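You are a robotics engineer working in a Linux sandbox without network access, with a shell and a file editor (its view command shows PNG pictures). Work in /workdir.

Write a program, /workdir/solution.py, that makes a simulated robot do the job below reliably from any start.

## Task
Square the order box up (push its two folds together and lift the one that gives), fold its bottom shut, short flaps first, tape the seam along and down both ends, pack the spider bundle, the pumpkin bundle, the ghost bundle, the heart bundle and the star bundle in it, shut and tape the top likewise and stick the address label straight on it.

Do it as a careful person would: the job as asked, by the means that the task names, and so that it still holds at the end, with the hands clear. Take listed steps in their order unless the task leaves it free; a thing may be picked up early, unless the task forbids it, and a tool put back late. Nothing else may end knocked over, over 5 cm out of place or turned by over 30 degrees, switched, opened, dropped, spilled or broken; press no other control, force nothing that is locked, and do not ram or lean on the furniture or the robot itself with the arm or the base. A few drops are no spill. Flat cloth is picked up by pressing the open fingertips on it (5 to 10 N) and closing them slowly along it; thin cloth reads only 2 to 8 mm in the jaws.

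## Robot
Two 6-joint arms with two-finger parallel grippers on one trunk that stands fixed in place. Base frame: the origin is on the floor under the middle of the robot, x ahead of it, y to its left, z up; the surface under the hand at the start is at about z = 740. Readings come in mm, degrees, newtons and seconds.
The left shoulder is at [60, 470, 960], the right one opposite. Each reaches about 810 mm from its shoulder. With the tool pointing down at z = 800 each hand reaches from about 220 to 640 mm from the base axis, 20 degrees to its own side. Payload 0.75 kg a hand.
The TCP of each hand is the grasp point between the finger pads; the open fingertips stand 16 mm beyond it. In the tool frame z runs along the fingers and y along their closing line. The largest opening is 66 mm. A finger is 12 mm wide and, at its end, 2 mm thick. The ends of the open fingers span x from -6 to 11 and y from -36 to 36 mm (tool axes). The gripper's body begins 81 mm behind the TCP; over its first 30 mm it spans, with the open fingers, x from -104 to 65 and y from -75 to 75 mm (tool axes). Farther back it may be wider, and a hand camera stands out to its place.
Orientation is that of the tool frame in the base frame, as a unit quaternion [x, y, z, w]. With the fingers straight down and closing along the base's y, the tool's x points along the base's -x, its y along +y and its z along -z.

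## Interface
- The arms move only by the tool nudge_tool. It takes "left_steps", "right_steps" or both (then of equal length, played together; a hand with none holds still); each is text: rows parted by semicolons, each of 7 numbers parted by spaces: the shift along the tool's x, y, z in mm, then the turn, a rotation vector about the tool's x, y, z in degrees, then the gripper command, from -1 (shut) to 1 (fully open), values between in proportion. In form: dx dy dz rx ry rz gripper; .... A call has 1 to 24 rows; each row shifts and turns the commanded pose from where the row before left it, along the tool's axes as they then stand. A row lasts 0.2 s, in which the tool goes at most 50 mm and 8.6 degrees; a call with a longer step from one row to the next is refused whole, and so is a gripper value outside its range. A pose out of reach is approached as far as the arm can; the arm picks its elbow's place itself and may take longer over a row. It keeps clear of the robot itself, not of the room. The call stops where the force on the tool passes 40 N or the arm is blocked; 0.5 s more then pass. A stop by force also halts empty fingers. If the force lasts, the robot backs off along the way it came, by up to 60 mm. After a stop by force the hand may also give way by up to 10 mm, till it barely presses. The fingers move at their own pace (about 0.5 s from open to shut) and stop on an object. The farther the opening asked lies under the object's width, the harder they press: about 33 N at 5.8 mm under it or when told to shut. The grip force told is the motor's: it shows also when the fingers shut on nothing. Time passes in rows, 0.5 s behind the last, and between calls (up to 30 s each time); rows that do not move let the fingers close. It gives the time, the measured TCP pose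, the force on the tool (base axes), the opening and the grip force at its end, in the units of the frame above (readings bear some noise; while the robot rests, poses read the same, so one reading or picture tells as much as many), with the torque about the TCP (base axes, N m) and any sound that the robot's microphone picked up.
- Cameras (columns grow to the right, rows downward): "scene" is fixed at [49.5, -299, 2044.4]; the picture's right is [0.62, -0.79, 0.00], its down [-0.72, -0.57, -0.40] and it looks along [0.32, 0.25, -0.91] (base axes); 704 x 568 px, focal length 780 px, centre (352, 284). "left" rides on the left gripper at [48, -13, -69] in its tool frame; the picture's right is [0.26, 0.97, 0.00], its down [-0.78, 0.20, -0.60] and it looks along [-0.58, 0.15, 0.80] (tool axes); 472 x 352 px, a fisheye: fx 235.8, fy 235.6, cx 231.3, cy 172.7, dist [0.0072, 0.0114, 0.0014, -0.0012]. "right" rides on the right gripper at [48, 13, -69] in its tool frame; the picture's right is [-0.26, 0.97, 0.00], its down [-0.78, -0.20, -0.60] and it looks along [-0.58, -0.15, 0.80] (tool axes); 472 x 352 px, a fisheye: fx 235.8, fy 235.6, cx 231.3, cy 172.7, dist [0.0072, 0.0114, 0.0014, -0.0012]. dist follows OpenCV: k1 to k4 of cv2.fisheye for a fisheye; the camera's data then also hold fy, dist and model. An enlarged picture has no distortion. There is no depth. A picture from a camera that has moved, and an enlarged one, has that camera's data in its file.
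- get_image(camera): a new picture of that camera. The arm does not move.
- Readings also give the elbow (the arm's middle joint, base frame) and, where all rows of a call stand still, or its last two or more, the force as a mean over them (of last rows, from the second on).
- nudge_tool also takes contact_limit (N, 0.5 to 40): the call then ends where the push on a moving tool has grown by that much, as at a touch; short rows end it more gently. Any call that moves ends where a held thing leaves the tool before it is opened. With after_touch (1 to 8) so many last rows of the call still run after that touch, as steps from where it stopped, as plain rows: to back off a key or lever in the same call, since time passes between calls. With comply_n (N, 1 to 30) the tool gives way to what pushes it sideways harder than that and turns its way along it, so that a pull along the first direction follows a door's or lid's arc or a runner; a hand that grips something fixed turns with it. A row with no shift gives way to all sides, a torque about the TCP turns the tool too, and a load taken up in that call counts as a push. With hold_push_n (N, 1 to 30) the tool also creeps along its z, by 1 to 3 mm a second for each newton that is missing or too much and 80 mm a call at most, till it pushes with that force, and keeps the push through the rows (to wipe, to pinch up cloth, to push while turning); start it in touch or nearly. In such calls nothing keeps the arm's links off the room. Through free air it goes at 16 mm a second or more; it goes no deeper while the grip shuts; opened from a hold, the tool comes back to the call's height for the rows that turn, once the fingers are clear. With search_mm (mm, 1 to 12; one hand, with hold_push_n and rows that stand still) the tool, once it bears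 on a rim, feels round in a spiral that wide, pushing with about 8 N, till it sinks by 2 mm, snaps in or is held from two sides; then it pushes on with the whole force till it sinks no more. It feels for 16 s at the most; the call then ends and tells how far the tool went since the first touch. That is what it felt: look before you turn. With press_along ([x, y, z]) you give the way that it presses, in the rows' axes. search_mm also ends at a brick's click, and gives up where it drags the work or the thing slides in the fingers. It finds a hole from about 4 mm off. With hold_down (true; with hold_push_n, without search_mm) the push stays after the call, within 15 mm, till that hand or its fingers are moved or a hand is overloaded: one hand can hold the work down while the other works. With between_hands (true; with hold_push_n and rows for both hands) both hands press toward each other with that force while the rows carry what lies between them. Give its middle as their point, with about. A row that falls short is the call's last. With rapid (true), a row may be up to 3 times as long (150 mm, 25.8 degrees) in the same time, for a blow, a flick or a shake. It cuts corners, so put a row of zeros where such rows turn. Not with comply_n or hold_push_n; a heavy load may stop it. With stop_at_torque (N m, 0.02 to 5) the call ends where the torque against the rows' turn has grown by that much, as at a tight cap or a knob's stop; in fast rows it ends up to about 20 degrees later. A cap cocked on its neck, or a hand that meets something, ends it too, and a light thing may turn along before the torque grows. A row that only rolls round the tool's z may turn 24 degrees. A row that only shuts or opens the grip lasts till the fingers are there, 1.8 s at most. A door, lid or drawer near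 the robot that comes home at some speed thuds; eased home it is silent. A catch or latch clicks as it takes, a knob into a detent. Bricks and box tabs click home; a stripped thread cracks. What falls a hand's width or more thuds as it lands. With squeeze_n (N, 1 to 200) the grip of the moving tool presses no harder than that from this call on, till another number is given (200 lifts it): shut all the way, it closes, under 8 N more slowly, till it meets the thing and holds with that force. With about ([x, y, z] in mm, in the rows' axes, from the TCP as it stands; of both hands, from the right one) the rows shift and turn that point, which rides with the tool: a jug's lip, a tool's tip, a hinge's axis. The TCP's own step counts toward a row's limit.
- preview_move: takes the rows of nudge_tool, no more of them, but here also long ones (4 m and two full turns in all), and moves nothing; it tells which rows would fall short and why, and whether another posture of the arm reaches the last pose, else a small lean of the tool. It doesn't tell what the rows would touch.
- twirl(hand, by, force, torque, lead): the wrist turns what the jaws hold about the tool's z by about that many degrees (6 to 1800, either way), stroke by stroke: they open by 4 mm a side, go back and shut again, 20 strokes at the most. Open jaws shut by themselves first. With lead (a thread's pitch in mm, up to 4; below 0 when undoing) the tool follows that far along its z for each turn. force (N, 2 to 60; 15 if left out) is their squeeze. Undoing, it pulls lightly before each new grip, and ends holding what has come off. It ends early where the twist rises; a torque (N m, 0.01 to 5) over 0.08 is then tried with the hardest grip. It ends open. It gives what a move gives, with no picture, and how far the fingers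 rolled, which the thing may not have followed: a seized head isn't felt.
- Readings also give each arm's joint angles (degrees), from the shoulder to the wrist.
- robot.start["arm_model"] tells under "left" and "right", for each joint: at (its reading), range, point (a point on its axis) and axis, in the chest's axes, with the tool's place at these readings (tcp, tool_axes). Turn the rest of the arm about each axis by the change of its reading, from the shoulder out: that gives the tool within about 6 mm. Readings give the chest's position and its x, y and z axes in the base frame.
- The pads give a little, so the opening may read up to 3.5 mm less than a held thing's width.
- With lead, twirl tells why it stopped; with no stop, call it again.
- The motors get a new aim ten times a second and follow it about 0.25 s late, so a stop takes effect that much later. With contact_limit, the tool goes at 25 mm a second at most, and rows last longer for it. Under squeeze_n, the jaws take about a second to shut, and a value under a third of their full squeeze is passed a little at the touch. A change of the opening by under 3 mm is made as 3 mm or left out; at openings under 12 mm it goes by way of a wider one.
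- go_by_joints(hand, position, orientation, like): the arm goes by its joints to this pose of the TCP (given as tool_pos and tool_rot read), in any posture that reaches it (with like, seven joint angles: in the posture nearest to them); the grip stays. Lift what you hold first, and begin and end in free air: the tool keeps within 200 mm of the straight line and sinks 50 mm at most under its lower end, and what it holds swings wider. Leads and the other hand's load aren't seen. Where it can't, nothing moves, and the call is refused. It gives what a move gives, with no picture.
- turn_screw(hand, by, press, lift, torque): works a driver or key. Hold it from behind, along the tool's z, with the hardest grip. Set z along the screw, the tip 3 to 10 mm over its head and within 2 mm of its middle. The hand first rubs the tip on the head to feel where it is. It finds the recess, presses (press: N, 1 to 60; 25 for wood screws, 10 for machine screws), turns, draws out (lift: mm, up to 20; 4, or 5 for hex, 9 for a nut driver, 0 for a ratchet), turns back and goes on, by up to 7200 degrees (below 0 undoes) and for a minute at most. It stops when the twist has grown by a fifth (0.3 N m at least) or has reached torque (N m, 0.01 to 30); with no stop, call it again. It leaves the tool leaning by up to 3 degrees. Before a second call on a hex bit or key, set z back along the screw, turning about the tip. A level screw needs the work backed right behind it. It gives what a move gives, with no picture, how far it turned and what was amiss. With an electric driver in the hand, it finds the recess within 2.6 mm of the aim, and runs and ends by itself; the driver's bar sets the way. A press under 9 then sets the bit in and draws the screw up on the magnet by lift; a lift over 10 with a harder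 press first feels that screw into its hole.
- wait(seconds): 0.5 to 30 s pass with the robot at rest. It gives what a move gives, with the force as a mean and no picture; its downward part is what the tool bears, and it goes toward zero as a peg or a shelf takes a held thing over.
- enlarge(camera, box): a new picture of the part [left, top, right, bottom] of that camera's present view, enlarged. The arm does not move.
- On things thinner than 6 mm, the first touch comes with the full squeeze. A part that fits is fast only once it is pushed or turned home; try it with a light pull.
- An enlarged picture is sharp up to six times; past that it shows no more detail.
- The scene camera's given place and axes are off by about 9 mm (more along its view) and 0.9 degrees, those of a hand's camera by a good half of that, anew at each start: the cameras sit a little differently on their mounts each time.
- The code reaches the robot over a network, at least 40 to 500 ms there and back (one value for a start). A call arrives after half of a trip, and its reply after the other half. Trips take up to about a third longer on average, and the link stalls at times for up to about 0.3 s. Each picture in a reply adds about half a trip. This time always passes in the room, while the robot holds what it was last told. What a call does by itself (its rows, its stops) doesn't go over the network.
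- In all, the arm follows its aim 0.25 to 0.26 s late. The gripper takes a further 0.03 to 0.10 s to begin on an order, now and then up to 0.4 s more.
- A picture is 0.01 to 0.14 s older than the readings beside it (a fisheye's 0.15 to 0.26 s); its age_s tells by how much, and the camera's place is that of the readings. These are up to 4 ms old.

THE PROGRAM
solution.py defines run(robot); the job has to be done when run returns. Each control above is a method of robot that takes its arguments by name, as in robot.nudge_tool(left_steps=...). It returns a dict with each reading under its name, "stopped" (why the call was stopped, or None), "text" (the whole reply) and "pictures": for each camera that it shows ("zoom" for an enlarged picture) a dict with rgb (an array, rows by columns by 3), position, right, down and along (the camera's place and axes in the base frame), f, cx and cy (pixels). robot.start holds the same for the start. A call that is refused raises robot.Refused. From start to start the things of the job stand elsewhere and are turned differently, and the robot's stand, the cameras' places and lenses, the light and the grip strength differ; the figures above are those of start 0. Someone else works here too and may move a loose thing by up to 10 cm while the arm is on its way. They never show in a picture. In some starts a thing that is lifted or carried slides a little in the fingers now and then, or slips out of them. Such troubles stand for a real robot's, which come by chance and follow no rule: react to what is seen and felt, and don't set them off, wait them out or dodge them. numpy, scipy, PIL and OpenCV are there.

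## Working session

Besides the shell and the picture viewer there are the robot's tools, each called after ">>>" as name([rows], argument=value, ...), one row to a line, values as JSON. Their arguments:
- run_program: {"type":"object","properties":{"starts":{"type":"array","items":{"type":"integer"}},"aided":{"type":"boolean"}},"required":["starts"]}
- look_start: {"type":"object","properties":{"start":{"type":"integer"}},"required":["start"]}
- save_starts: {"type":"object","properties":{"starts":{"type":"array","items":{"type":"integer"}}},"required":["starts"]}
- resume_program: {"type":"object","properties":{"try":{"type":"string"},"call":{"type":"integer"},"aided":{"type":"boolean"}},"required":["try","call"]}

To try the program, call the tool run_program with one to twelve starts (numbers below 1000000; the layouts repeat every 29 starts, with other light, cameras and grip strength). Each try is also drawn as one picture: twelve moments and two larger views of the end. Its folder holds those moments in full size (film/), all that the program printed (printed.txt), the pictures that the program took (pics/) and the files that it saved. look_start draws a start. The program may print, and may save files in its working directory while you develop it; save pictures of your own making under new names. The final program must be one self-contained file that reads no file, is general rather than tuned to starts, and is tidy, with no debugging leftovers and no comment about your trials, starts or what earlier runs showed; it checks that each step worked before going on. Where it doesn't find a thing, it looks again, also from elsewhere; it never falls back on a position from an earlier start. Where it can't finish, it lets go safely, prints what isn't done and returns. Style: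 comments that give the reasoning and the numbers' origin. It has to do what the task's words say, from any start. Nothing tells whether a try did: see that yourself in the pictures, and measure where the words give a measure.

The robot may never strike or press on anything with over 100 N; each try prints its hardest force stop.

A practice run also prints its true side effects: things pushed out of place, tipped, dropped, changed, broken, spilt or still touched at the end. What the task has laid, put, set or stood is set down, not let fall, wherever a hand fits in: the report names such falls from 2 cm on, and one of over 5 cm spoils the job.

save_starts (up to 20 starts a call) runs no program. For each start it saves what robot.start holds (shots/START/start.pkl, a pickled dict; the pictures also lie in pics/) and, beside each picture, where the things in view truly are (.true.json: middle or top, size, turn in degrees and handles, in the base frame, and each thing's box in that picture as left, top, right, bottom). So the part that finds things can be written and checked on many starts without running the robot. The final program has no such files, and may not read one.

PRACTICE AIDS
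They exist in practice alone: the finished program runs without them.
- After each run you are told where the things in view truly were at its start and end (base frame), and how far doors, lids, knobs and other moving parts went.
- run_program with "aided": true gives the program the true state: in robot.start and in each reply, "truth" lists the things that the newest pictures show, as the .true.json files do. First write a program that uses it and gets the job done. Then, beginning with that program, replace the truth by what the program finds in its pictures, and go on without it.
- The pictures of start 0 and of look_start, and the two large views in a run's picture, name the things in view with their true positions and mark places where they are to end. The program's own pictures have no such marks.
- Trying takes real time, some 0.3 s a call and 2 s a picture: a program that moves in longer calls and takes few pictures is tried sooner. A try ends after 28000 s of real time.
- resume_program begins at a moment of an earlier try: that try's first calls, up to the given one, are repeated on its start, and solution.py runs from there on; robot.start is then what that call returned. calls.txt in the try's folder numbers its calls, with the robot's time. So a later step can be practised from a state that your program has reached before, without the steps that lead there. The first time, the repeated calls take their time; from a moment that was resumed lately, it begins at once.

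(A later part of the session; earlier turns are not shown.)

```bash
cd /workdir; cat src/4_things.py; cat dev/hooks.py; cat build.sh lg rl
```

```text
# ---------------------------------------------------------------- the things on the table

def block(low, high):
    low, high = np.array(low, float), np.array(high, float)
    return (low + high) / 2, np.eye(3), (high - low) / 2


def standing(x, y, size, turns=(0,)):
    """Cuboids on the table, about (x, y) in a thing's own axes. Several turned ones make a drum."""
    return [(np.array([x, y, TABLE + size[2] / 2]), spin(2, deg), np.array(size) / 2) for deg in turns]


# Sizes as measured in the pictures, each in the thing's own level axes.
FLAT_BOX = Solids.of(standing(HALF_WIDE, 0, (370, 240, 12)))
BOARD = Solids.of(standing(0, 0, (190, 280, 13)))
BUNDLE_ZONE = Solids.of(standing(0, 0, (160, 256, 44)))
# The gun lies on its side, x from the handle to the roller. It is placed by the middle of its handle.
HANDLE = Solids.of([block((-60, -11, TABLE + 14), (60, 11, TABLE + 44))])
HUB = Solids.of(standing(129, 25.5, (72, 30, 57), (0, 45, 90, 135)))
GUN = HANDLE.plus(Solids.of(standing(129, 25.5, (100, 42, 58), (0, 45, 90, 135)) + standing(205, -20, (85, 55, 58))
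                            + standing(65, 15, (50, 50, 58))))
GUN_MIDDLE = 29.0       # the height of the handle's middle and of the tape's
# From the handle's middle: the roller, the orange parts (roll, roller and the tape between them), and balls round all.
ROLLER, ROLLER_RADIUS = np.array([235.0, -33.5, 0.0]), 12.0
TAPE = Solids.of([([129.5, 26.5, 0], spin(2, deg), (53, 10.5, 24)) for deg in np.arange(0, 180, 22.5)]
                 + [(ROLLER, spin(2, deg), (11.5, 5, 24)) for deg in (0, 45, 90, 135)] + [([202.7, 2.7, 0], spin(2, -61.7), (47, 0.5, 24))])
GUN_BALLS = np.array([[-45, 0, 0, 20], [0, 0, 0, 20], [45, 0, 0, 24], [129, 25.5, 0, 61], [190, -10, 0, 45], [225, -25, 0, 38]], float)
# The label lies on its feeder, x along it from the end that overhangs.
LABEL_HEIGHT = TABLE + 75
LABEL = Solids.of([block((-50, -31, LABEL_HEIGHT - 0.4), (50, 31, LABEL_HEIGHT + 0.4))])
FEEDER = Solids.of(standing(33, 0, (118, 120, 75)))

BOARD_TOP, BUNDLE_HEIGHT = TABLE + 13, 31.0


class Bundle(NamedTuple):
    name: str
    closing: float      # the way in which it is narrow enough for the fingers: 0 along its paper band, 90 across
    length: float       # at right angles to that
    slot: tuple         # its place in the box: column along the long walls, and far (1) or near (-1) row
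    half: tuple         # the right half of its top's outline, as x, y, x, y ...
    only_right: tuple = ()

    @property
    def outline(self):
        half = np.reshape(self.half, (-1, 2))
        return np.vstack([np.reshape(self.half[:-4] + self.only_right + self.half[-4:], (-1, 2)), half[::-1] * [-1, 1]])


BUNDLES = (
    Bundle('spider', 90, 80, (0, 1), (12, -27, 18, -19, 41, -19, 41, -2, 30, 2, 20, 1, 19, 3, 26, 9, 38, 7, 38, 10, 30, 15,
                                          18, 9, 13, 14, 18, 20, 28, 22, 26, 26, 16, 25, 9, 15)),
    Bundle('pumpkin', 0, 62, (1, 1), (14, -30, 15, -25, 28, -18, 28, -2, 23, 9, 16, 16, 5, 18, 2, 30), (21, 20, 21, 26, 16, 23, 7, 23)),
    Bundle('ghost', 0, 65, (-1, 1), (0, -25, 10, -32, 19, -25, 27, -30, 28, -3, 25, -1, 20, 19, 13, 28, 4, 32)),
    Bundle('heart', 90, 61, (1, -1), (0, -27, 4, -20, 23, -20, 23, -3, 29, 4, 30, 14, 24, 23, 16, 26, 9, 25, 0, 17)),
    Bundle('star', 90, 58, (-1, -1), (0, -20, 18, -27, 17, -19, 21, -18, 21, -2, 29, 7, 10, 12, 0, 27)))

PLATE = block((-300, -900, 0), (172, 900, 838))         # the robot's own
FAR_SIDE = block((650, -200, 0), (1500, 1200, 1010))    # where the instruction cards stand
# On long ways the arms also keep above all that lies on the table, which is under 80 mm high.
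ROOM = Solids.of([PLATE, FAR_SIDE, block((172, -1200, 0), (1500, 1200, TABLE + 80))])


def find_flat_box(views):
    plan = Plan(views, [450, -150, TABLE + 8], (640, 900), 3)
    return plan.best_match(card_like(plan.rgb), FLAT_BOX.footprints(), range(-177, 1, 3))


def find_board(views, box):
    plan = Plan(views, [470, 170, TABLE + 13], (560, 700), 3)
    image = np.where(box.distance(plan.points) < 12, 0, board_like(plan.rgb))
    return plan.best_match(image, BOARD.footprints(), range(-180, 0, 3))


def find_gun(views):
    plan = Plan(views, [430, -450, TABLE + 48], (560, 640), 3)
    return plan.best_match(red_like(plan.rgb), HANDLE.plus(HUB).footprints(), range(-90, 90, 3))


def find_label(views):
    plan = Plan(views, [600, -330, LABEL_HEIGHT], (400, 560), 2)
    return plan.best_match(paper_like(plan.rgb), LABEL.footprints(), range(-90, 90, 3))


def brightest(plan, channel):
    """Where a colour channel is the brightest within 20 mm, which holds in sun and shadow alike."""
    value = np.nan_to_num(plan.rgb[..., channel])
    near = np.ones((int(40 / plan.mm),) * 2, np.uint8)
    return ramp(value / (cv2.dilate(cv2.GaussianBlur(value, (0, 0), 2 / plan.mm), near) + 5), 0.45, 0.9)


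def refine_label(view, near, z):
    """Its place from a rough one; None if it is not there. In blue it stands out from card and tape, too."""
    plan = Plan([view], [*near[:2], z], (190, 190), 0.7)
    place, score = plan.best_match(brightest(plan, 2), LABEL.footprints(), near[2] + np.arange(-15, 15.1, 0.75), rim=4, depth=3)
    log('label', place, '%.2f' % score)
    return place if score > 0.2 else None


def find_bundles(views, bundles, middle, z):
    """Rough places of these bundles, if their tops, bright in red, are at height z. They are much alike, so the surest
    match goes first, and its spot is then closed to the others."""
    plan = Plan(views, [*middle[:2], z], (520, 520), 1.3)
    image, found, matches = brightest(plan, 0), {}, {}
    while len(found) < len(bundles):
        for bundle in set(bundles) - set(found) - set(matches):
            matches[bundle] = plan.best_match(image, [bundle.outline], range(0, 360, 5), rim=4, depth=4)
        best = max(matches, key=lambda bundle: matches[bundle][1])
        found[best] = matches[best][0]
        log('find', best.name, matches[best])
        image[norm(plan.points[..., :2] - found[best][:2]) < 30] = 0.5
        matches = {bundle: match for bundle, match in matches.items() if norm(match[0][:2] - found[best][:2]) > 45}
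    return found


def refine_bundle(view, bundle, near, z):
    """Its place from a rough one; None if it is not there."""
    plan = Plan([view], [*near[:2], z], (140, 140), 0.7)
    place, score = plan.best_match(brightest(plan, 0), [bundle.outline], near[2] + np.arange(-20, 21, 2), rim=4, depth=4)
    log('refine', bundle.name, place, '%.2f' % score)
    return place if score > 0.25 and norm(place[:2] - near[:2]) < 25 else None


def find_table_edge(views):
    """The x at which the table begins: the gap before it is darker all along."""
    plan = Plan(views, [240, 0, TABLE], (240, 1000), 3)
    shade = np.log(plan.rgb.mean(-1) + 8)
    steps = np.nan_to_num(np.clip(shade[:, 3:] - shade[:, :-3], -0.3, 0.3)).sum(0)
    return plan.point(np.flatnonzero(steps > 0.6 * steps.max())[-1] + 0.5, 0)[0]




# ================================================================ development hooks
import pickle, glob, os, time, io, traceback
np.set_printoptions(precision=1, suppress=True, linewidth=220)
DEV = dict(stop=None, extra=None, overlay=False)
_G = globals()
class _P(pickle.Pickler):
    def persistent_id(s, o): return o.__name__ if isinstance(o, type) and _G.get(o.__name__) is o and o.__module__ == Pose.__module__ else None
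class _U(pickle.Unpickler):
    def persistent_load(s, n): return _G[n]
def dump(o, f):
    with open(f, 'wb') as h: _P(h).dump(o)
def undump(f): return _U(open(f, 'rb')).load()
def log(*a):
    with open('log.txt', 'a') as f: print(Spy.n, *a, file=f)
def say(*a):
    log(*a)
    if re.search('FAILED|again|resumed', str(a)): print(Spy.n, *a)
class Spy:
    n = 0; truth = {}; last = None
    def __init__(s, robot):
        s.robot, s.start, s.Refused = robot, robot.start, robot.Refused
        s.take(robot.start)
    def take(s, r):
        if r.get('truth'): Spy.truth = {t['name']: t for t in r['truth']}
        Spy.last = r
    def __getattr__(s, name):
        def call(**kw):
            r = getattr(s.robot, name)(**kw); Spy.n += 1; s.take(r)
            for line in r['text'].split('\n'):
                if re.search(r'heard|short|stopped:|blocked|reach', line) and not line.startswith('stops so'): log('  !!', line[:200])
            if r['stopped']: log('  STOP', r['stopped'][:150])
            return r
        return call
def true_box():
    T = Spy.truth; A, B = [], []
    ang = ' '.join('%s=%.0f' % (''.join(w[0] for w in n.split()[2:3 if 'wall' in n else 4]), t['now']) for n, t in sorted(T.items()) if n.startswith('order box') and 'now' in t)
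    if 'order box' not in T: return ang
    t = T['order box']
    return 'front %s yaw %s tilt %s %s' % (np.array(t['centre']), t['yaw'], t['tilt'], ang)
def overlay(view, solids, name):
    im = np.clip(view.rgb, 0, 255).astype(np.uint8); im[view.free < 1, 2] //= 2
    line = outline_of(solids, view, view.eye, 5)
    for p in line.pixel: cv2.circle(im, tuple(p.round().astype(int)), 1, (0, 255, 0), -1)
    cv2.imwrite(name, im[..., ::-1])
_fit_box = fit_box
def fit_box(rig, box, views, *a, **kw):
    f = _fit_box(rig, box, views, *a, **kw); place = rig.x[42:]
    log('  fit', '+'.join(v.camera[0] for v in views), 'ok ' if f.good else 'BAD', f.points, '%.2f s%.0f' % (f.share, f.surprise), place, 'shear %.0f' % box.shear, box.flaps.round(),
        '| wall', box.panels(place).middle[0], '| true', true_box())
    for v in views: overlay(v, box.panels(place), 'fit_%03d_%s.jpg' % (Spy.n, v.camera[0]))
    return f
_play = Motion.play
def play(self, paths, touching):
    try: _play(self, paths, touching)
    finally:
        fr = [f.name for f in traceback.extract_stack() if f.name not in ('go', 'play', 'run', '<module>')][-2:]
        log('/'.join(fr), ' | '.join('%s %s err %s F %s w %.0f q %s' % (h[0], a.pose.p.round().astype(int), a.pose.p - a.aim.p, a.force.round().astype(int), a.width, a.q.round().astype(int)) for h, a in self.arm.items() if h in paths))
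Motion.play = play
def save(job, k):
    r = job.call('wait', seconds=0.5) if 'left_tool_pos' not in Spy.last else Spy.last
    dump(({n: v for n, v in vars(job).items() if n != 'robot'}, k, Spy.n, r['right_tool_pos']), 'state_%d_%.1f.pkl' % (Spy.n, r['time']))
def run(robot):
    spy, k = Spy(robot), 0
    if robot.start.get('time', 1) > 0.01:
        fs = [f for f in glob.glob('/workdir/runs/*/state_[0-9]*_*.[0-9].pkl') if abs(float(f.split('_')[-1][:-4]) - robot.start['time']) < 6]
        f = min(sorted(fs, reverse=True), key=lambda f: norm(np.array(undump(f)[3]) - robot.start['right_tool_pos']) + abs(float(f.split('_')[-1][:-4]) - robot.start['time']))
        state, k, Spy.n, p = undump(f)
        print('mismatch', np.array(p) - robot.start['right_tool_pos'], robot.start['time'])
        job = Job.__new__(Job); vars(job).update(state, robot=spy); say('resumed', f); k = DEV.get('jump', {}).get(k, k); vars(job).pop('views', None)
    else:
        job = Job(spy)
    _G['JOB'] = job; marks = []; log('wall', time.strftime('%H:%M:%S'))
    if DEV.get('first'): DEV['first'](job)
    for k, (name, step) in list(enumerate(job.steps()))[k:]:
        log('=====', k, name); t = time.time()
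        try: step()
        except Exception as e:
            say('FAILED', name, repr(e), [(f.name, f.lineno) for f in traceback.extract_tb(e.__traceback__)][-4:]); break
        save(job, k + 1); marks.append('%d@%d' % (k + 1, Spy.n))
        if k == DEV['stop']: break
    else: marks.append('DONE')
    if DEV['extra']: DEV['extra'](job)
    log('wall', time.strftime('%H:%M:%S'), 'cpu %.0f' % time.process_time()); print(marks[-1] if marks else '')
def peek(tag=''):
    """truth only: a scene picture whose truth is logged"""
    if 'truth' in Spy.last:
        JOB.call('get_image', camera='scene'); log('  peek', tag, true_box())
def shot(view, solids):
    overlay(view, solids, 'fit_%03d_%s.jpg' % (Spy.n, view.camera[0]))
def true_thing(name):
    t = Spy.truth.get(name)
    return t and (t['centre'], t.get('handles'), t['yaw'], t['tilt'])
def true_roller(job):
    if 'truth' not in Spy.last: return ''
    JOB.call('get_image', camera='scene'); t = Spy.truth.get('red tape gun'); b = Spy.truth.get('order box')
    if not t or not b: return 'unseen'
    c, h = np.array(t['centre'], float), np.array(t['handles'][0], float)
    d = unit(c - h); gy = -job.arm['right'].pose.R[:, 1]; gz = unit(np.cross(d, gy)); gx = turn(-10.3 * gz) @ d
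    r = c + 141.5 * gx - 50.5 * np.cross(gz, gx)
    top = job.top; u = heading(b['yaw']); u = u * np.sign(u @ top.u); e = np.cross(Z, u); m = np.array(b['centre']); m = m + 76.75 * e * np.sign((top.c - m) @ e) + 48 * Z
    return 'true %s boxoff %s' % ((r - m) @ np.column_stack([u, e, Z]), (m - top.c - 5.25 * Z) @ np.column_stack([u, e, Z]))
def shot_bundle(view, bundle, place, z):
    im = np.clip(view.rgb, 0, 255).astype(np.uint8); im[view.free < 1, 2] //= 2
    P = np.c_[bundle.outline, np.zeros(len(bundle.outline))] @ spin(2, place[2]).T + [*place[:2], z]
    cv2.polylines(im, [view.pixels(P).round().astype(np.int32)], True, (0, 255, 0), 1)
    cv2.imwrite('fit_%03d_%s.jpg' % (Spy.n, view.camera[0]), im[..., ::-1])
def true_in_box(job, name):
    t, b = Spy.truth.get(name), Spy.truth.get('order box')
    if not t or not b: return 'unseen'
    top = job.top; u = heading(b['yaw']); u = u * np.sign(u @ top.u); e = np.cross(Z, u); m = np.array(b['centre']); m = m + 76.75 * e * np.sign((top.c - m) @ e)
    d = np.array(t['centre']) - m
    return 'u %.0f e %.0f z %s yaw %.0f tilt %s' % (d @ u, d @ e, t['foot_top_z'], t['yaw'] - yaw_of(u), t['tilt'])
#!/bin/sh
# ./build.sh [extra dev files]: src + dev hooks -> solution.py ;  ./build.sh final: src alone
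cd /workdir
if [ "$1" = final ]; then cat src/*.py > solution.py; else cat src/*.py dev/hooks.py "$@" > solution.py; fi
python3 -m py_compile solution.py
#!/bin/sh
# lg RUN[_startN] [tail lines] [grep -v pattern] [width]: compact log
case $1 in *_*) f=/workdir/runs/${1%%_*}_start${1##*_}/log.txt;; *) f=$(ls -d /workdir/runs/$1_* | head -1)/log.txt;; esac
sed -e 's/_run_code\///; s/| wall \[[^]]*\] //; s/ \(bt\|ft\|lt\|rt\|bb\|fb\|lb\|rb\)=-\?[01]\b//g; s/\[ */[/g; s/  */ /g; s/np.float64//g; s/array//g; s/ q \[[^]]*\]//g; s/\(\.[0-9]\)[0-9]\{3,\}/\1/g' $f | grep -v "${3:-^$}" | tail -n ${2:-60} | cut -c1-${4:-210}
#!/bin/sh
/workdir/lg $1 ${2:-400} '^$' 260 | grep -E 'roll \(|fit|FAIL|STOP|=====|roller|peek' | sed 's/ boxoff \[[^]]*\]//'
```

```bash
cd /workdir; cat src/2_vision.py
```

```text
# ---------------------------------------------------------------- pictures

class View:
    """A picture with its lens. An 'eye' is the camera's Pose, its axes right, down and along."""

    def __init__(self, camera, picture):
        self.camera = camera
        self.rgb = balanced(cv2.GaussianBlur(picture['rgb'].astype(np.float32), (0, 0), 0.7))
        u, _, v = np.linalg.svd(np.column_stack([picture['right'], picture['down'], picture['along']]))
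        self.told = Pose(np.array(picture['position'], float), u @ v)
        self.focal = np.array([picture['f'], picture.get('fy', picture['f'])])
        self.centre = np.array([picture['cx'], picture['cy']])
        self.bulge = [*picture['dist'][::-1], 1] if picture.get('model') == 'fisheye' else None
        self.eye = self.told
        self.joints, self.play = None, 0
        self.free = np.ones(self.rgb.shape[:2], np.float32)

    def pixels(self, points, eye=None):
        eye = eye or self.eye
        d = (points - eye.p) @ eye.R
        if self.bulge is None:
            return self.centre + self.focal * d[..., :2] / np.maximum(d[..., 2:], 1)
        r = norm(d[..., :2])[..., None] + 1e-9
        t = np.minimum(np.arctan2(r, d[..., 2:]), 1.6)
        return self.centre + self.focal * d[..., :2] / r * t * np.polyval(self.bulge, t * t)

    def rays(self, pixels, eye=None):
        a = (pixels - self.centre) / self.focal
        r = norm(a)[..., None] + 1e-9
        t = np.arctan(r)
        if self.bulge is not None:
            for _ in range(4):
                t = np.minimum(r, 1.6) / np.polyval(self.bulge, t * t)
        return np.concatenate([a / r * np.sin(t), np.cos(t)], axis=-1) @ (eye or self.eye).R.T

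    def hide(self, points, grow):
        """Mark the hull of these points as showing the robot."""
        hull = np.zeros(self.free.shape, np.uint8)
        cv2.fillConvexPoly(hull, cv2.convexHull(self.pixels(points, self.told).round().astype(np.int32)), 1)
        self.free[cv2.dilate(hull, np.ones((grow, grow), np.uint8)) > 0] = 0

    def hide_balls(self, middles, radii):
        off = middles - self.eye.p
        for px, size, ahead in zip(self.pixels(middles), radii / norm(off), unit(off) @ self.eye.R[:, 2]):
            if ahead > 0.2:
                cv2.circle(self.free, tuple(px.round().astype(int)), int(self.focal[0] * min(size, 0.8)), 0, -1)

    def sample(self, pixels):
        """Colours at an array of pixels; NaN outside the picture and on the robot."""
        pixels = pixels.astype(np.float32)
        colour, free = (cv2.remap(image, pixels[..., 0], pixels[..., 1], cv2.INTER_LINEAR) for image in (self.rgb, self.free))
        return np.where(free[..., None] > 0.99, colour, np.nan)


def log_ratio(rgb, a, b):
    """Ratios of channels hardly change with shade; the 8 grey levels calm the noise in the dark."""
    return np.log((rgb[..., a] + 8) / (rgb[..., b] + 8))


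def balanced(rgb):
    """Take out colour cast and exposure: what is bright and nearly grey, mostly the table, becomes a grey of 140."""
    some = rgb[::4, ::4].reshape(-1, 3)
    grey = some[(np.abs(log_ratio(some, 0, 2)) < 0.26) & (some.min(1) > 85)]
    if len(grey) < 200:
        return rgb
    brightness = grey.mean(1, keepdims=True)
    return rgb / np.median(grey / brightness, axis=0) * (140 / np.median(brightness))


def ramp(value, low, high):
    return np.clip((value - low) / (high - low), 0, 1)


def card_like(rgb):
    """ln(red/blue) is within 0.15 of zero for the grey table, and 0.5 to 1 for card."""
    return ramp(log_ratio(rgb, 0, 2), 0.05, 0.55)


def red_like(rgb):
    """The gun's red falls off from red to green only; card and orange cloth fall off evenly down to blue."""
    return ramp(log_ratio(rgb, 0, 1) - log_ratio(rgb, 1, 2), 0.2, 0.6)


def tape_like(rgb):
    """ln(green/blue) is about 0.4 for card and over 1 for the orange tape."""
    return ramp(log_ratio(rgb, 1, 2), 0.4, 0.9)


def paper_like(rgb):
    return ramp(rgb.min(-1), 100, 175)


def board_like(rgb):
    """Darker than the table, or coloured like a bundle."""
    return np.maximum(1 - ramp(rgb.mean(-1), 88, 118), ramp(log_ratio(rgb, 0, 2), 0.1, 0.3))


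class Outline(NamedTuple):
    """Points on a model's outline: on which solid, where on it, and their pixels and outward normals."""
    solid: np.ndarray
    spot: np.ndarray
    pixel: np.ndarray
    normal: np.ndarray

    def points(self, solids):
        return solids.middle[self.solid] + (solids.axes[self.solid] @ self.spot[..., None])[..., 0]

    def only(self, keep):
        return Outline(*(column[keep] for column in self))


def outline_of(solids, view, eye, spacing=8):
    """Sample every edge of the solids, and keep what has solid on one side in the picture and none on the other."""
    rows = []
    for k, half in enumerate(solids.half):
        for a in range(3):
            n = int(2 * half[a] / spacing)
            for signs in itertools.product((-1, 1), repeat=2):
                spot = np.roll(np.column_stack([(np.arange(n) * 2 + 1) / max(n, 1) - 1, np.tile(signs, (n, 1))]), a, axis=1)
                rows.append(np.column_stack([np.full(n, k), np.full(n, a), spot * half]))
    rows = np.vstack(rows)
    solid, axis = rows[:, :2].astype(int).T
    points = Outline(solid, rows[:, 2:], None, None).points(solids)
    pixel = view.pixels(points, eye)
    normal = unit((view.pixels(points + solids.axes[solid, :, axis], eye) - pixel)[:, ::-1] * [1, -1] + 1e-9)
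    line = Outline(solid, rows[:, 2:], pixel, normal).only(np.isfinite(view.sample(pixel[None])[0, :, 0]))
    if not len(line.solid):
        return line
    probes = line.pixel[:, None] + np.array([-4, -0.4, 0.4, 4])[:, None] * line.normal[:, None]
    covered = np.isfinite(solids.depth(eye.p, view.rays(probes, eye)))
    inward = (covered == [0, 0, 1, 1]).all(1)
    line.normal[inward] *= -1
    return line.only(inward | (covered == [1, 1, 0, 0]).all(1))


def find_edges(view, line, likeness, reach):
    """Move each outline point along its normal to the nearest step from the thing to something else."""
    s = np.arange(-reach - 3, reach + 3.1, 0.5)
    rgb = view.sample(line.pixel[:, None] + s[:, None] * line.normal[:, None])
    windows = np.lib.stride_tricks.sliding_window_view(rgb, 13, axis=1)
    inner, outer = windows[..., :4].mean(-1), windows[..., -4:].mean(-1)
    step = np.nan_to_num(likeness(inner) - likeness(outer)) > 0.4
    # The edge lies where the colour is halfway between both sides: the area under the profile tells where.
    change = (inner - outer)[..., None]
    share = ((windows - outer[..., None]) * change).sum(2) / ((change ** 2).sum(2) + 1e-6)
    off = np.nan_to_num(share.sum(-1) / 2 - 3.25, nan=9)
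    cost = np.where(step & (np.abs(off) < 0.6), np.abs(s[6:-6] + off), np.inf)
    rows, best = np.arange(len(cost)), cost.argmin(1)
    found = line._replace(pixel=line.pixel + (s[6:-6][best] + off[rows, best])[:, None] * line.normal)
    return found.only(np.isfinite(cost[rows, best]))


class Fit(NamedTuple):
    x: np.ndarray
    covariance: np.ndarray
    points: int         # outline points in sight
    share: float        # the part of them that lies on an edge in the picture
    surprise: float     # how far the result is from the prior, as a squared Mahalanobis distance

    @property
    def good(self):
        return self.points > 25 and self.share > 0.6 and self.surprise < 60


def fit_outline(views, solids_at, eyes_at, likeness, prior, covariance, start=None, reaches=(20, 13, 8, 5, 3, 3)):
    """Bring a model's outline onto the edges in the views, weighed against a Gaussian prior on its parameters.

    The search for edges narrows from round to round, and what stays far off counts less and less.
    """
    x = np.array(prior if start is None else start, float)
    information = np.linalg.inv(covariance)
    for reach in reaches:
        solids, eyes = solids_at(x), eyes_at(x)
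        lines = [outline_of(solids, view, eye) for view, eye in zip(views, eyes)]
        edges = [find_edges(view, line, likeness, reach) if len(line.solid) else line for view, line in zip(views, lines)]

        def misses(x):
            solids = solids_at(x)
            return np.concatenate([((view.pixels(edge.points(solids), eye) - edge.pixel) * edge.normal).sum(1)
                                   for view, eye, edge in zip(views, eyes_at(x), edges)])

        miss = misses(x)
        slope = np.column_stack([(misses(x + 0.01 * e) - miss) / 0.01 for e in np.eye(len(x))])
        scale, step = max(reach / 4, 0.8), np.zeros(len(x))
        for _ in range(6):
            weight = 1 / (1 + ((miss + slope @ step) / scale) ** 2) / max(scale, 2) ** 2
            normal = slope.T @ (slope * weight[:, None]) + information
            step = -np.linalg.solve(normal, slope.T @ (weight * miss) + information @ (x - prior))
        x += step
    points = sum(len(line.solid) for line in lines)
    share = (np.abs(miss + slope @ step) < 1.5).sum() / max(points, 1)
    return Fit(x, np.linalg.inv(normal), points, share, (x - prior) @ information @ (x - prior))


def rough_shift(views, solids, middle, likeness, mm, deg):
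    """Try shifts and turns of a thing on the table; gives (x, y, yaw) of the one whose outline shows best."""
    shifts = np.linspace(-mm, mm, 2 * math.ceil(mm / 7) + 1)
    shifts = np.array(list(itertools.product(shifts, shifts, [0])))
    yaws = np.linspace(-deg, deg, 2 * math.ceil(deg / 4) + 1)
    score = -0.02 * (norm(shifts) / mm)[None] - 0.02 * np.abs(yaws / deg)[:, None]
    for view in views:
        line = outline_of(solids, view, view.eye, 16)
        if len(line.solid) < 5:
            continue
        points = line.points(solids)
        # Probes 6 mm to either side of the outline, fixed to the thing, bridge the gaps of the grid.
        aside = view.rays(line.pixel + line.normal) - view.rays(line.pixel)
        for i, yaw in enumerate(yaws):
            inner, outer = (likeness(view.sample(view.pixels(
                (points + side * unit(aside) - middle) @ spin(2, yaw).T + middle + shifts[:, None]))) for side in (-6, 6))
            score[i] += np.nan_to_num(inner - outer).mean(1)
    i, j = np.unravel_index(score.argmax(), score.shape)
    return np.array([*shifts[j, :2], yaws[i]])


class Plan:
    """Views laid onto a level plane, so that lengths and angles on it can be read off."""

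    def __init__(self, views, middle, size, mm):
        self.mm, self.origin = mm, np.array([middle[0] - size[0] / 2, middle[1] - size[1] / 2, middle[2]])
        i, j = np.meshgrid(np.arange(0, size[0], mm), np.arange(0, size[1], mm))
        points = self.points = self.origin + np.stack([i, j, 0 * i], axis=-1)
        self.rgb, best = np.full(points.shape, np.nan, np.float32), np.zeros(i.shape)
        for view in views:
            # Each point is taken from the view that looks down on it most steeply.
            rgb, steep = view.sample(view.pixels(points)), unit(view.eye.p - points)[..., 2]
            better = np.isfinite(rgb[..., 0]) & (steep > best)
            self.rgb[better], best[better] = rgb[better], steep[better]

    def point(self, column, row):
        return self.origin + [column * self.mm, row * self.mm, 0]

    def best_match(self, image, polygons, yaws, rim=14, depth=200):
        """Place (x, y, yaw) and score (1 at best) where the image is 0 on a rim round the polygons, and 1 that deep in."""
        image = np.nan_to_num(2 * image - 1).astype(np.float32)
        r = int((max(norm(polygon).max() for polygon in polygons) + rim) / self.mm) + 2
        inside = np.zeros((8 * r + 4, 8 * r + 4), np.uint8)         # drawn four times as fine
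        for polygon in polygons:
            cv2.fillPoly(inside, [(4 * (polygon / self.mm + r) + 1.5).round().astype(np.int32)], 1)
        around = (cv2.distanceTransform(1 - inside, cv2.DIST_L2, 5) < 4 * rim / self.mm) & (inside == 0)
        inside = inside * (cv2.distanceTransform(inside, cv2.DIST_L2, 5) < 4 * depth / self.mm)
        kernel = cv2.resize(8 * (inside / inside.sum() - around / around.sum()), None, fx=0.25, fy=0.25, interpolation=cv2.INTER_AREA)
        best = (None, -2)
        for yaw in yaws:
            turned = cv2.warpAffine(kernel, cv2.getRotationMatrix2D((r, r), -float(yaw), 1), kernel.shape)
            _, score, _, at = cv2.minMaxLoc(cv2.filter2D(image, -1, turned, borderType=cv2.BORDER_CONSTANT))
            if score > best[1]:
                best = (np.array([*self.point(*at)[:2], yaw]), score)
        return best


def at_place(solids, place):
    return solids.placed(np.array([*place[:2], 0]), spin(2, place[2]))


def refine(views, solids, likeness, place):
    """The place (x, y, yaw) of a thing from its outline, starting some mm off; None if the outline does not show."""
    fit = fit_outline(views, lambda x: at_place(solids, x), lambda x: [view.eye for view in views], likeness,
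                      place, np.diag([15.0, 15.0, 6.0]) ** 2, reaches=(13, 8, 5, 3, 3))
    return fit.x if fit.good else None


# ---------------------------------------------------------------- what is known of the robot's errors and the box

# Where the top corner of an open finger shows in its camera, on the plane of the fingertips (tool axes).
FINGER_CORNER = np.array([8.2, 33.6, 0.0])


class Rig:
    """One Gaussian estimate of the errors in the readings, and of where the box stands.

    The box has known sizes and stands on a known table, so every picture of it measures the camera's true pose.
    For each arm: offsets of the six joints, shift and turn of the shoulder, shift and turn of the camera's mount.
    The spreads follow the robot's description (some mm, and 2 to 6 degrees at the hand, mostly from the wrist).
    """
    PART = {'left': np.arange(18), 'right': np.arange(18, 36), 'scene': np.arange(36, 42), 'box': np.arange(42, 45)}
    ARM_SPREAD = [0.8, 0.6, 0.6, 2.2, 1.8, 1.8, 4, 4, 4, 0.5, 0.8, 0.3, 4, 4, 4, 0.4, 0.4, 0.4]
    PLAY = 0.25     # degrees by which each joint may lie off its reading from one picture to the next

    def __init__(self):
        self.x = np.zeros(45)
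        self.covariance = np.diag(np.array(2 * self.ARM_SPREAD + [9, 9, 14, 0.6, 0.6, 0.6] + [100, 100, 30], float) ** 2)

    def tool(self, hand, q, x=None):
        """Where the fingertips truly are when the joints read q."""
        error = (self.x if x is None else x)[self.PART[hand]]
        pose, base = forward(hand, q + error[:6]), turn(error[9:12])
        return Pose(SHOULDER[hand] + error[6:9] + base @ (pose.p - SHOULDER[hand]), base @ pose.R)

    def joints(self, hand, pose):
        """What the joints will read when the fingertips truly are at this pose; None if it is out of reach."""
        error = self.x[self.PART[hand]]
        back = turn(-error[9:12])
        q = inverse(hand, Pose(SHOULDER[hand] + back @ (pose.p - SHOULDER[hand] - error[6:9]), back @ pose.R))
        return None if q is None else q - error[:6]

    def eye(self, view, x=None, play=0):
        error = (self.x if x is None else x)[self.PART[view.camera]]
        if view.camera == 'scene':
            return Pose(view.told.p + error[:3], turn(error[3:]) @ view.told.R)
        read, true = forward(view.camera, view.joints), self.tool(view.camera, view.joints + play, x)
        return Pose(true.p + true.R @ (read.R.T @ (view.told.p - read.p) + error[12:15]),
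                    true.R @ turn(error[15:]) @ read.R.T @ view.told.R)

    def update(self, miss, spread):
        """A Kalman step: miss(x) would be zero but for noise of that spread. An unlikely miss is left out."""
        now = miss(self.x)
        slope = np.column_stack([(miss(self.x + 0.01 * e) - now) / 0.01 for e in np.eye(len(self.x))])
        weight = np.linalg.inv(slope @ self.covariance @ slope.T + spread ** 2 * np.eye(len(now)))
        if now @ weight @ now < 25:
            gain = self.covariance @ slope.T @ weight
            self.x -= gain @ now
            self.covariance -= gain @ slope @ self.covariance

    def see_fingers(self, views):
        """The open fingers' top corners tell how the camera sits. Only the fingers are dark in all of the views."""
        view, read = views[0], forward(views[0].camera, views[0].joints)
        brightest = np.max([v.rgb.mean(-1) / np.percentile(v.rgb, 75) for v in views], axis=0).astype(np.float32)
        for side in (-1, 1):
            spots = np.stack(np.meshgrid(np.arange(-8, 22, 0.2), side * np.arange(20, 50, 0.2), 0, indexing='ij'), -1)[:, :, 0]
            pixels = view.pixels(read.p + spots @ read.R.T, view.told).astype(np.float32)
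            shade = cv2.remap(brightest, pixels[..., 0], pixels[..., 1], cv2.INTER_LINEAR)
            dark = shade < np.percentile(shade, (3, 80)).mean()
            corner = pixels[dark][(spots[dark] @ [1, -0.2 * side, 0]).argmax()]

            def miss(x):
                tool = self.tool(view.camera, view.joints, x)
                return view.pixels(tool.p + tool.R @ (FINGER_CORNER * [1, side, 1]), self.eye(view, x)) - corner
            self.update(miss, 1.2)


# The box, as measured in the pictures: inside 220 x 150, walls 90 high, flaps 75 long, card 3.5 thick.
# The long flaps are hinged one thickness farther out than the short ones, so that they lie on top.
HALF_LONG, HALF_WIDE, CARD, FLAP = 110.0, 75.0, 3.5, 75.0
LONG_HINGE, SHORT_HINGE = 46.5, 42.75       # from the walls' middle
FLAT = 2.0                                  # the angle between the walls of the flat box


class Box:
    """The box's shape. Its x runs along the long walls and its z toward the end that is being worked on.

    The flaps' angles (0 straight, 90 shut) go round: long at -y, short at +x, long at +y, short at -x.
    """

    def __init__(self):
        self.lying = True
        self.shear = FLAT
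        self.flaps = np.zeros(4)
        self.far_flaps = 0.0

    @staticmethod
    def upright():
        """Square and open, standing on its shut bottom."""
        box = Box()
        box.lying, box.shear, box.far_flaps = False, 90.0, 90.0
        return box

    def axes(self, yaw):
        return spin(2, yaw) @ spin(0, 90 if self.lying else 0)

    def middle(self, place, shear=None):
        """A lying box is placed by its lowest wall, which stays put while the others swing."""
        if self.lying:
            swing = heading(self.shear if shear is None else shear) * HALF_WIDE
            return np.array([*place[:2], TABLE + CARD]) + self.axes(place[2]) @ swing
        return np.array([*place[:2], TABLE + LONG_HINGE + max(FLAP * cos(self.far_flaps) - 0.8, CARD / 2)])

    def panels(self, place, change=np.zeros(8)):
        """Walls and flaps at (x, y, yaw); change: of height, two tilts, shear and the four flaps."""
        shear = self.shear + change[3]
        across, items = heading(shear), []
        sides = ((-HALF_WIDE * across, X, HALF_LONG, LONG_HINGE), (HALF_LONG * X, across, HALF_WIDE, SHORT_HINGE),
                 (HALF_WIDE * across, -X, HALF_LONG, LONG_HINGE), (-HALF_LONG * X, -across, HALF_WIDE, SHORT_HINGE))
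        for (inner, along, half, hinge), angle in zip(sides, self.flaps + change[4:]):
            out = np.array([along[1], -along[0], 0])
            wall = inner + out * CARD / 2
            items.append((wall, np.array([along, -out, Z]).T, (half + 1, CARD / 2, hinge - 0.5)))
            for end, a in ((Z, angle), (-Z, self.far_flaps)):
                way, face = end * cos(a) - out * sin(a), out * cos(a) + end * sin(a)
                items.append((wall + end * hinge + way * (FLAP - 0.6) / 2, np.array([along, face, way]).T,
                              (half - 2, CARD / 2, (FLAP - 0.6) / 2)))
        return Solids.of(items).placed(self.middle(place, shear) + change[0] * Z,
                                       turn([change[1], change[2], 0]) @ self.axes(place[2]))


def fit_box(rig, box, views, moved=(0, 0), shear=1.0, flaps=3.0, tilt=0.4):
    """Fit the box in the views and, if it is found, improve the rig's estimate and the box's shape.

    moved: mm and degrees by which it may have slid; shear, flaps, tilt: the degrees by which these are unsure.
    If it does not fit well there, it is sought as far off as someone may have pushed it.
    """
    cameras = list(dict.fromkeys(view.camera for view in views))
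    used = np.concatenate([Rig.PART[name] for name in ['box'] + cameras])
    n = len(used)
    extra = np.r_[0.7 + 2 * tilt, tilt, tilt, shear, np.broadcast_to(flaps, 4), np.repeat([Rig.PLAY + view.play for view in views], 6)]
    prior = np.r_[rig.x[used], 0 * extra]
    cache = {}

    def solids_at(x):
        key = (*x[:3], *x[n:n + 8])
        if key not in cache:
            cache[key] = box.panels(x[:3], x[n:n + 8])
        return cache[key]

    def eyes_at(x):
        full = rig.x.copy()
        full[used] = x[:n]
        return [rig.eye(view, full, play) for view, play in zip(views, x[n + 8:].reshape(-1, 6))]

    def attempt(mm, deg):
        known = rig.covariance + np.diag(np.r_[np.zeros(42), mm, mm, deg] / 2) ** 2
        covariance = np.diag(np.r_[np.zeros(n), extra ** 2])
        covariance[:n, :n] = known[np.ix_(used, used)]
        start = prior.copy()
        if mm > 10:
            start[:3] += rough_shift(views, solids_at(prior), np.r_[prior[:2], 0], card_like, mm, deg)
        return fit_outline(views, solids_at, eyes_at, card_like, prior, covariance, start), known

    fit, known = attempt(*moved)
    if fit.share < 0.85 or not fit.good:
        fit, known = max((fit, known), attempt(120, 32), key=lambda found: found[0].good * found[0].share)
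    if fit.good:
        # The rest of the estimate follows through its correlation with what was fitted.
        before = known[np.ix_(used, used)]
        gain = known[:, used] @ np.linalg.inv(before)
        rig.x += gain @ (fit.x - prior)[:n]
        rig.covariance = known + gain @ (fit.covariance[:n, :n] - before) @ gain.T
        box.shear += fit.x[n + 3]
        box.flaps = box.flaps + fit.x[n + 4:n + 8]
        for view, eye in zip(views, eyes_at(fit.x)):
            view.eye = eye
    return fit
```

```bash
cd /workdir; ls runs | tail -30
```

```text
062_start12
063_start12
064_start12
065_start12
066_start12
067_start12
068_start12
069_start12
070_start12
071_start12
072_start11
072_start20
072_start22
072_start26
072_start3
072_start7
072_start8
072_start9
073_start29
073_start31
073_start33
073_start34
073_start36
073_start37
073_start38
073_start40
073_start43
073_start48
073_start53
073_start54
```

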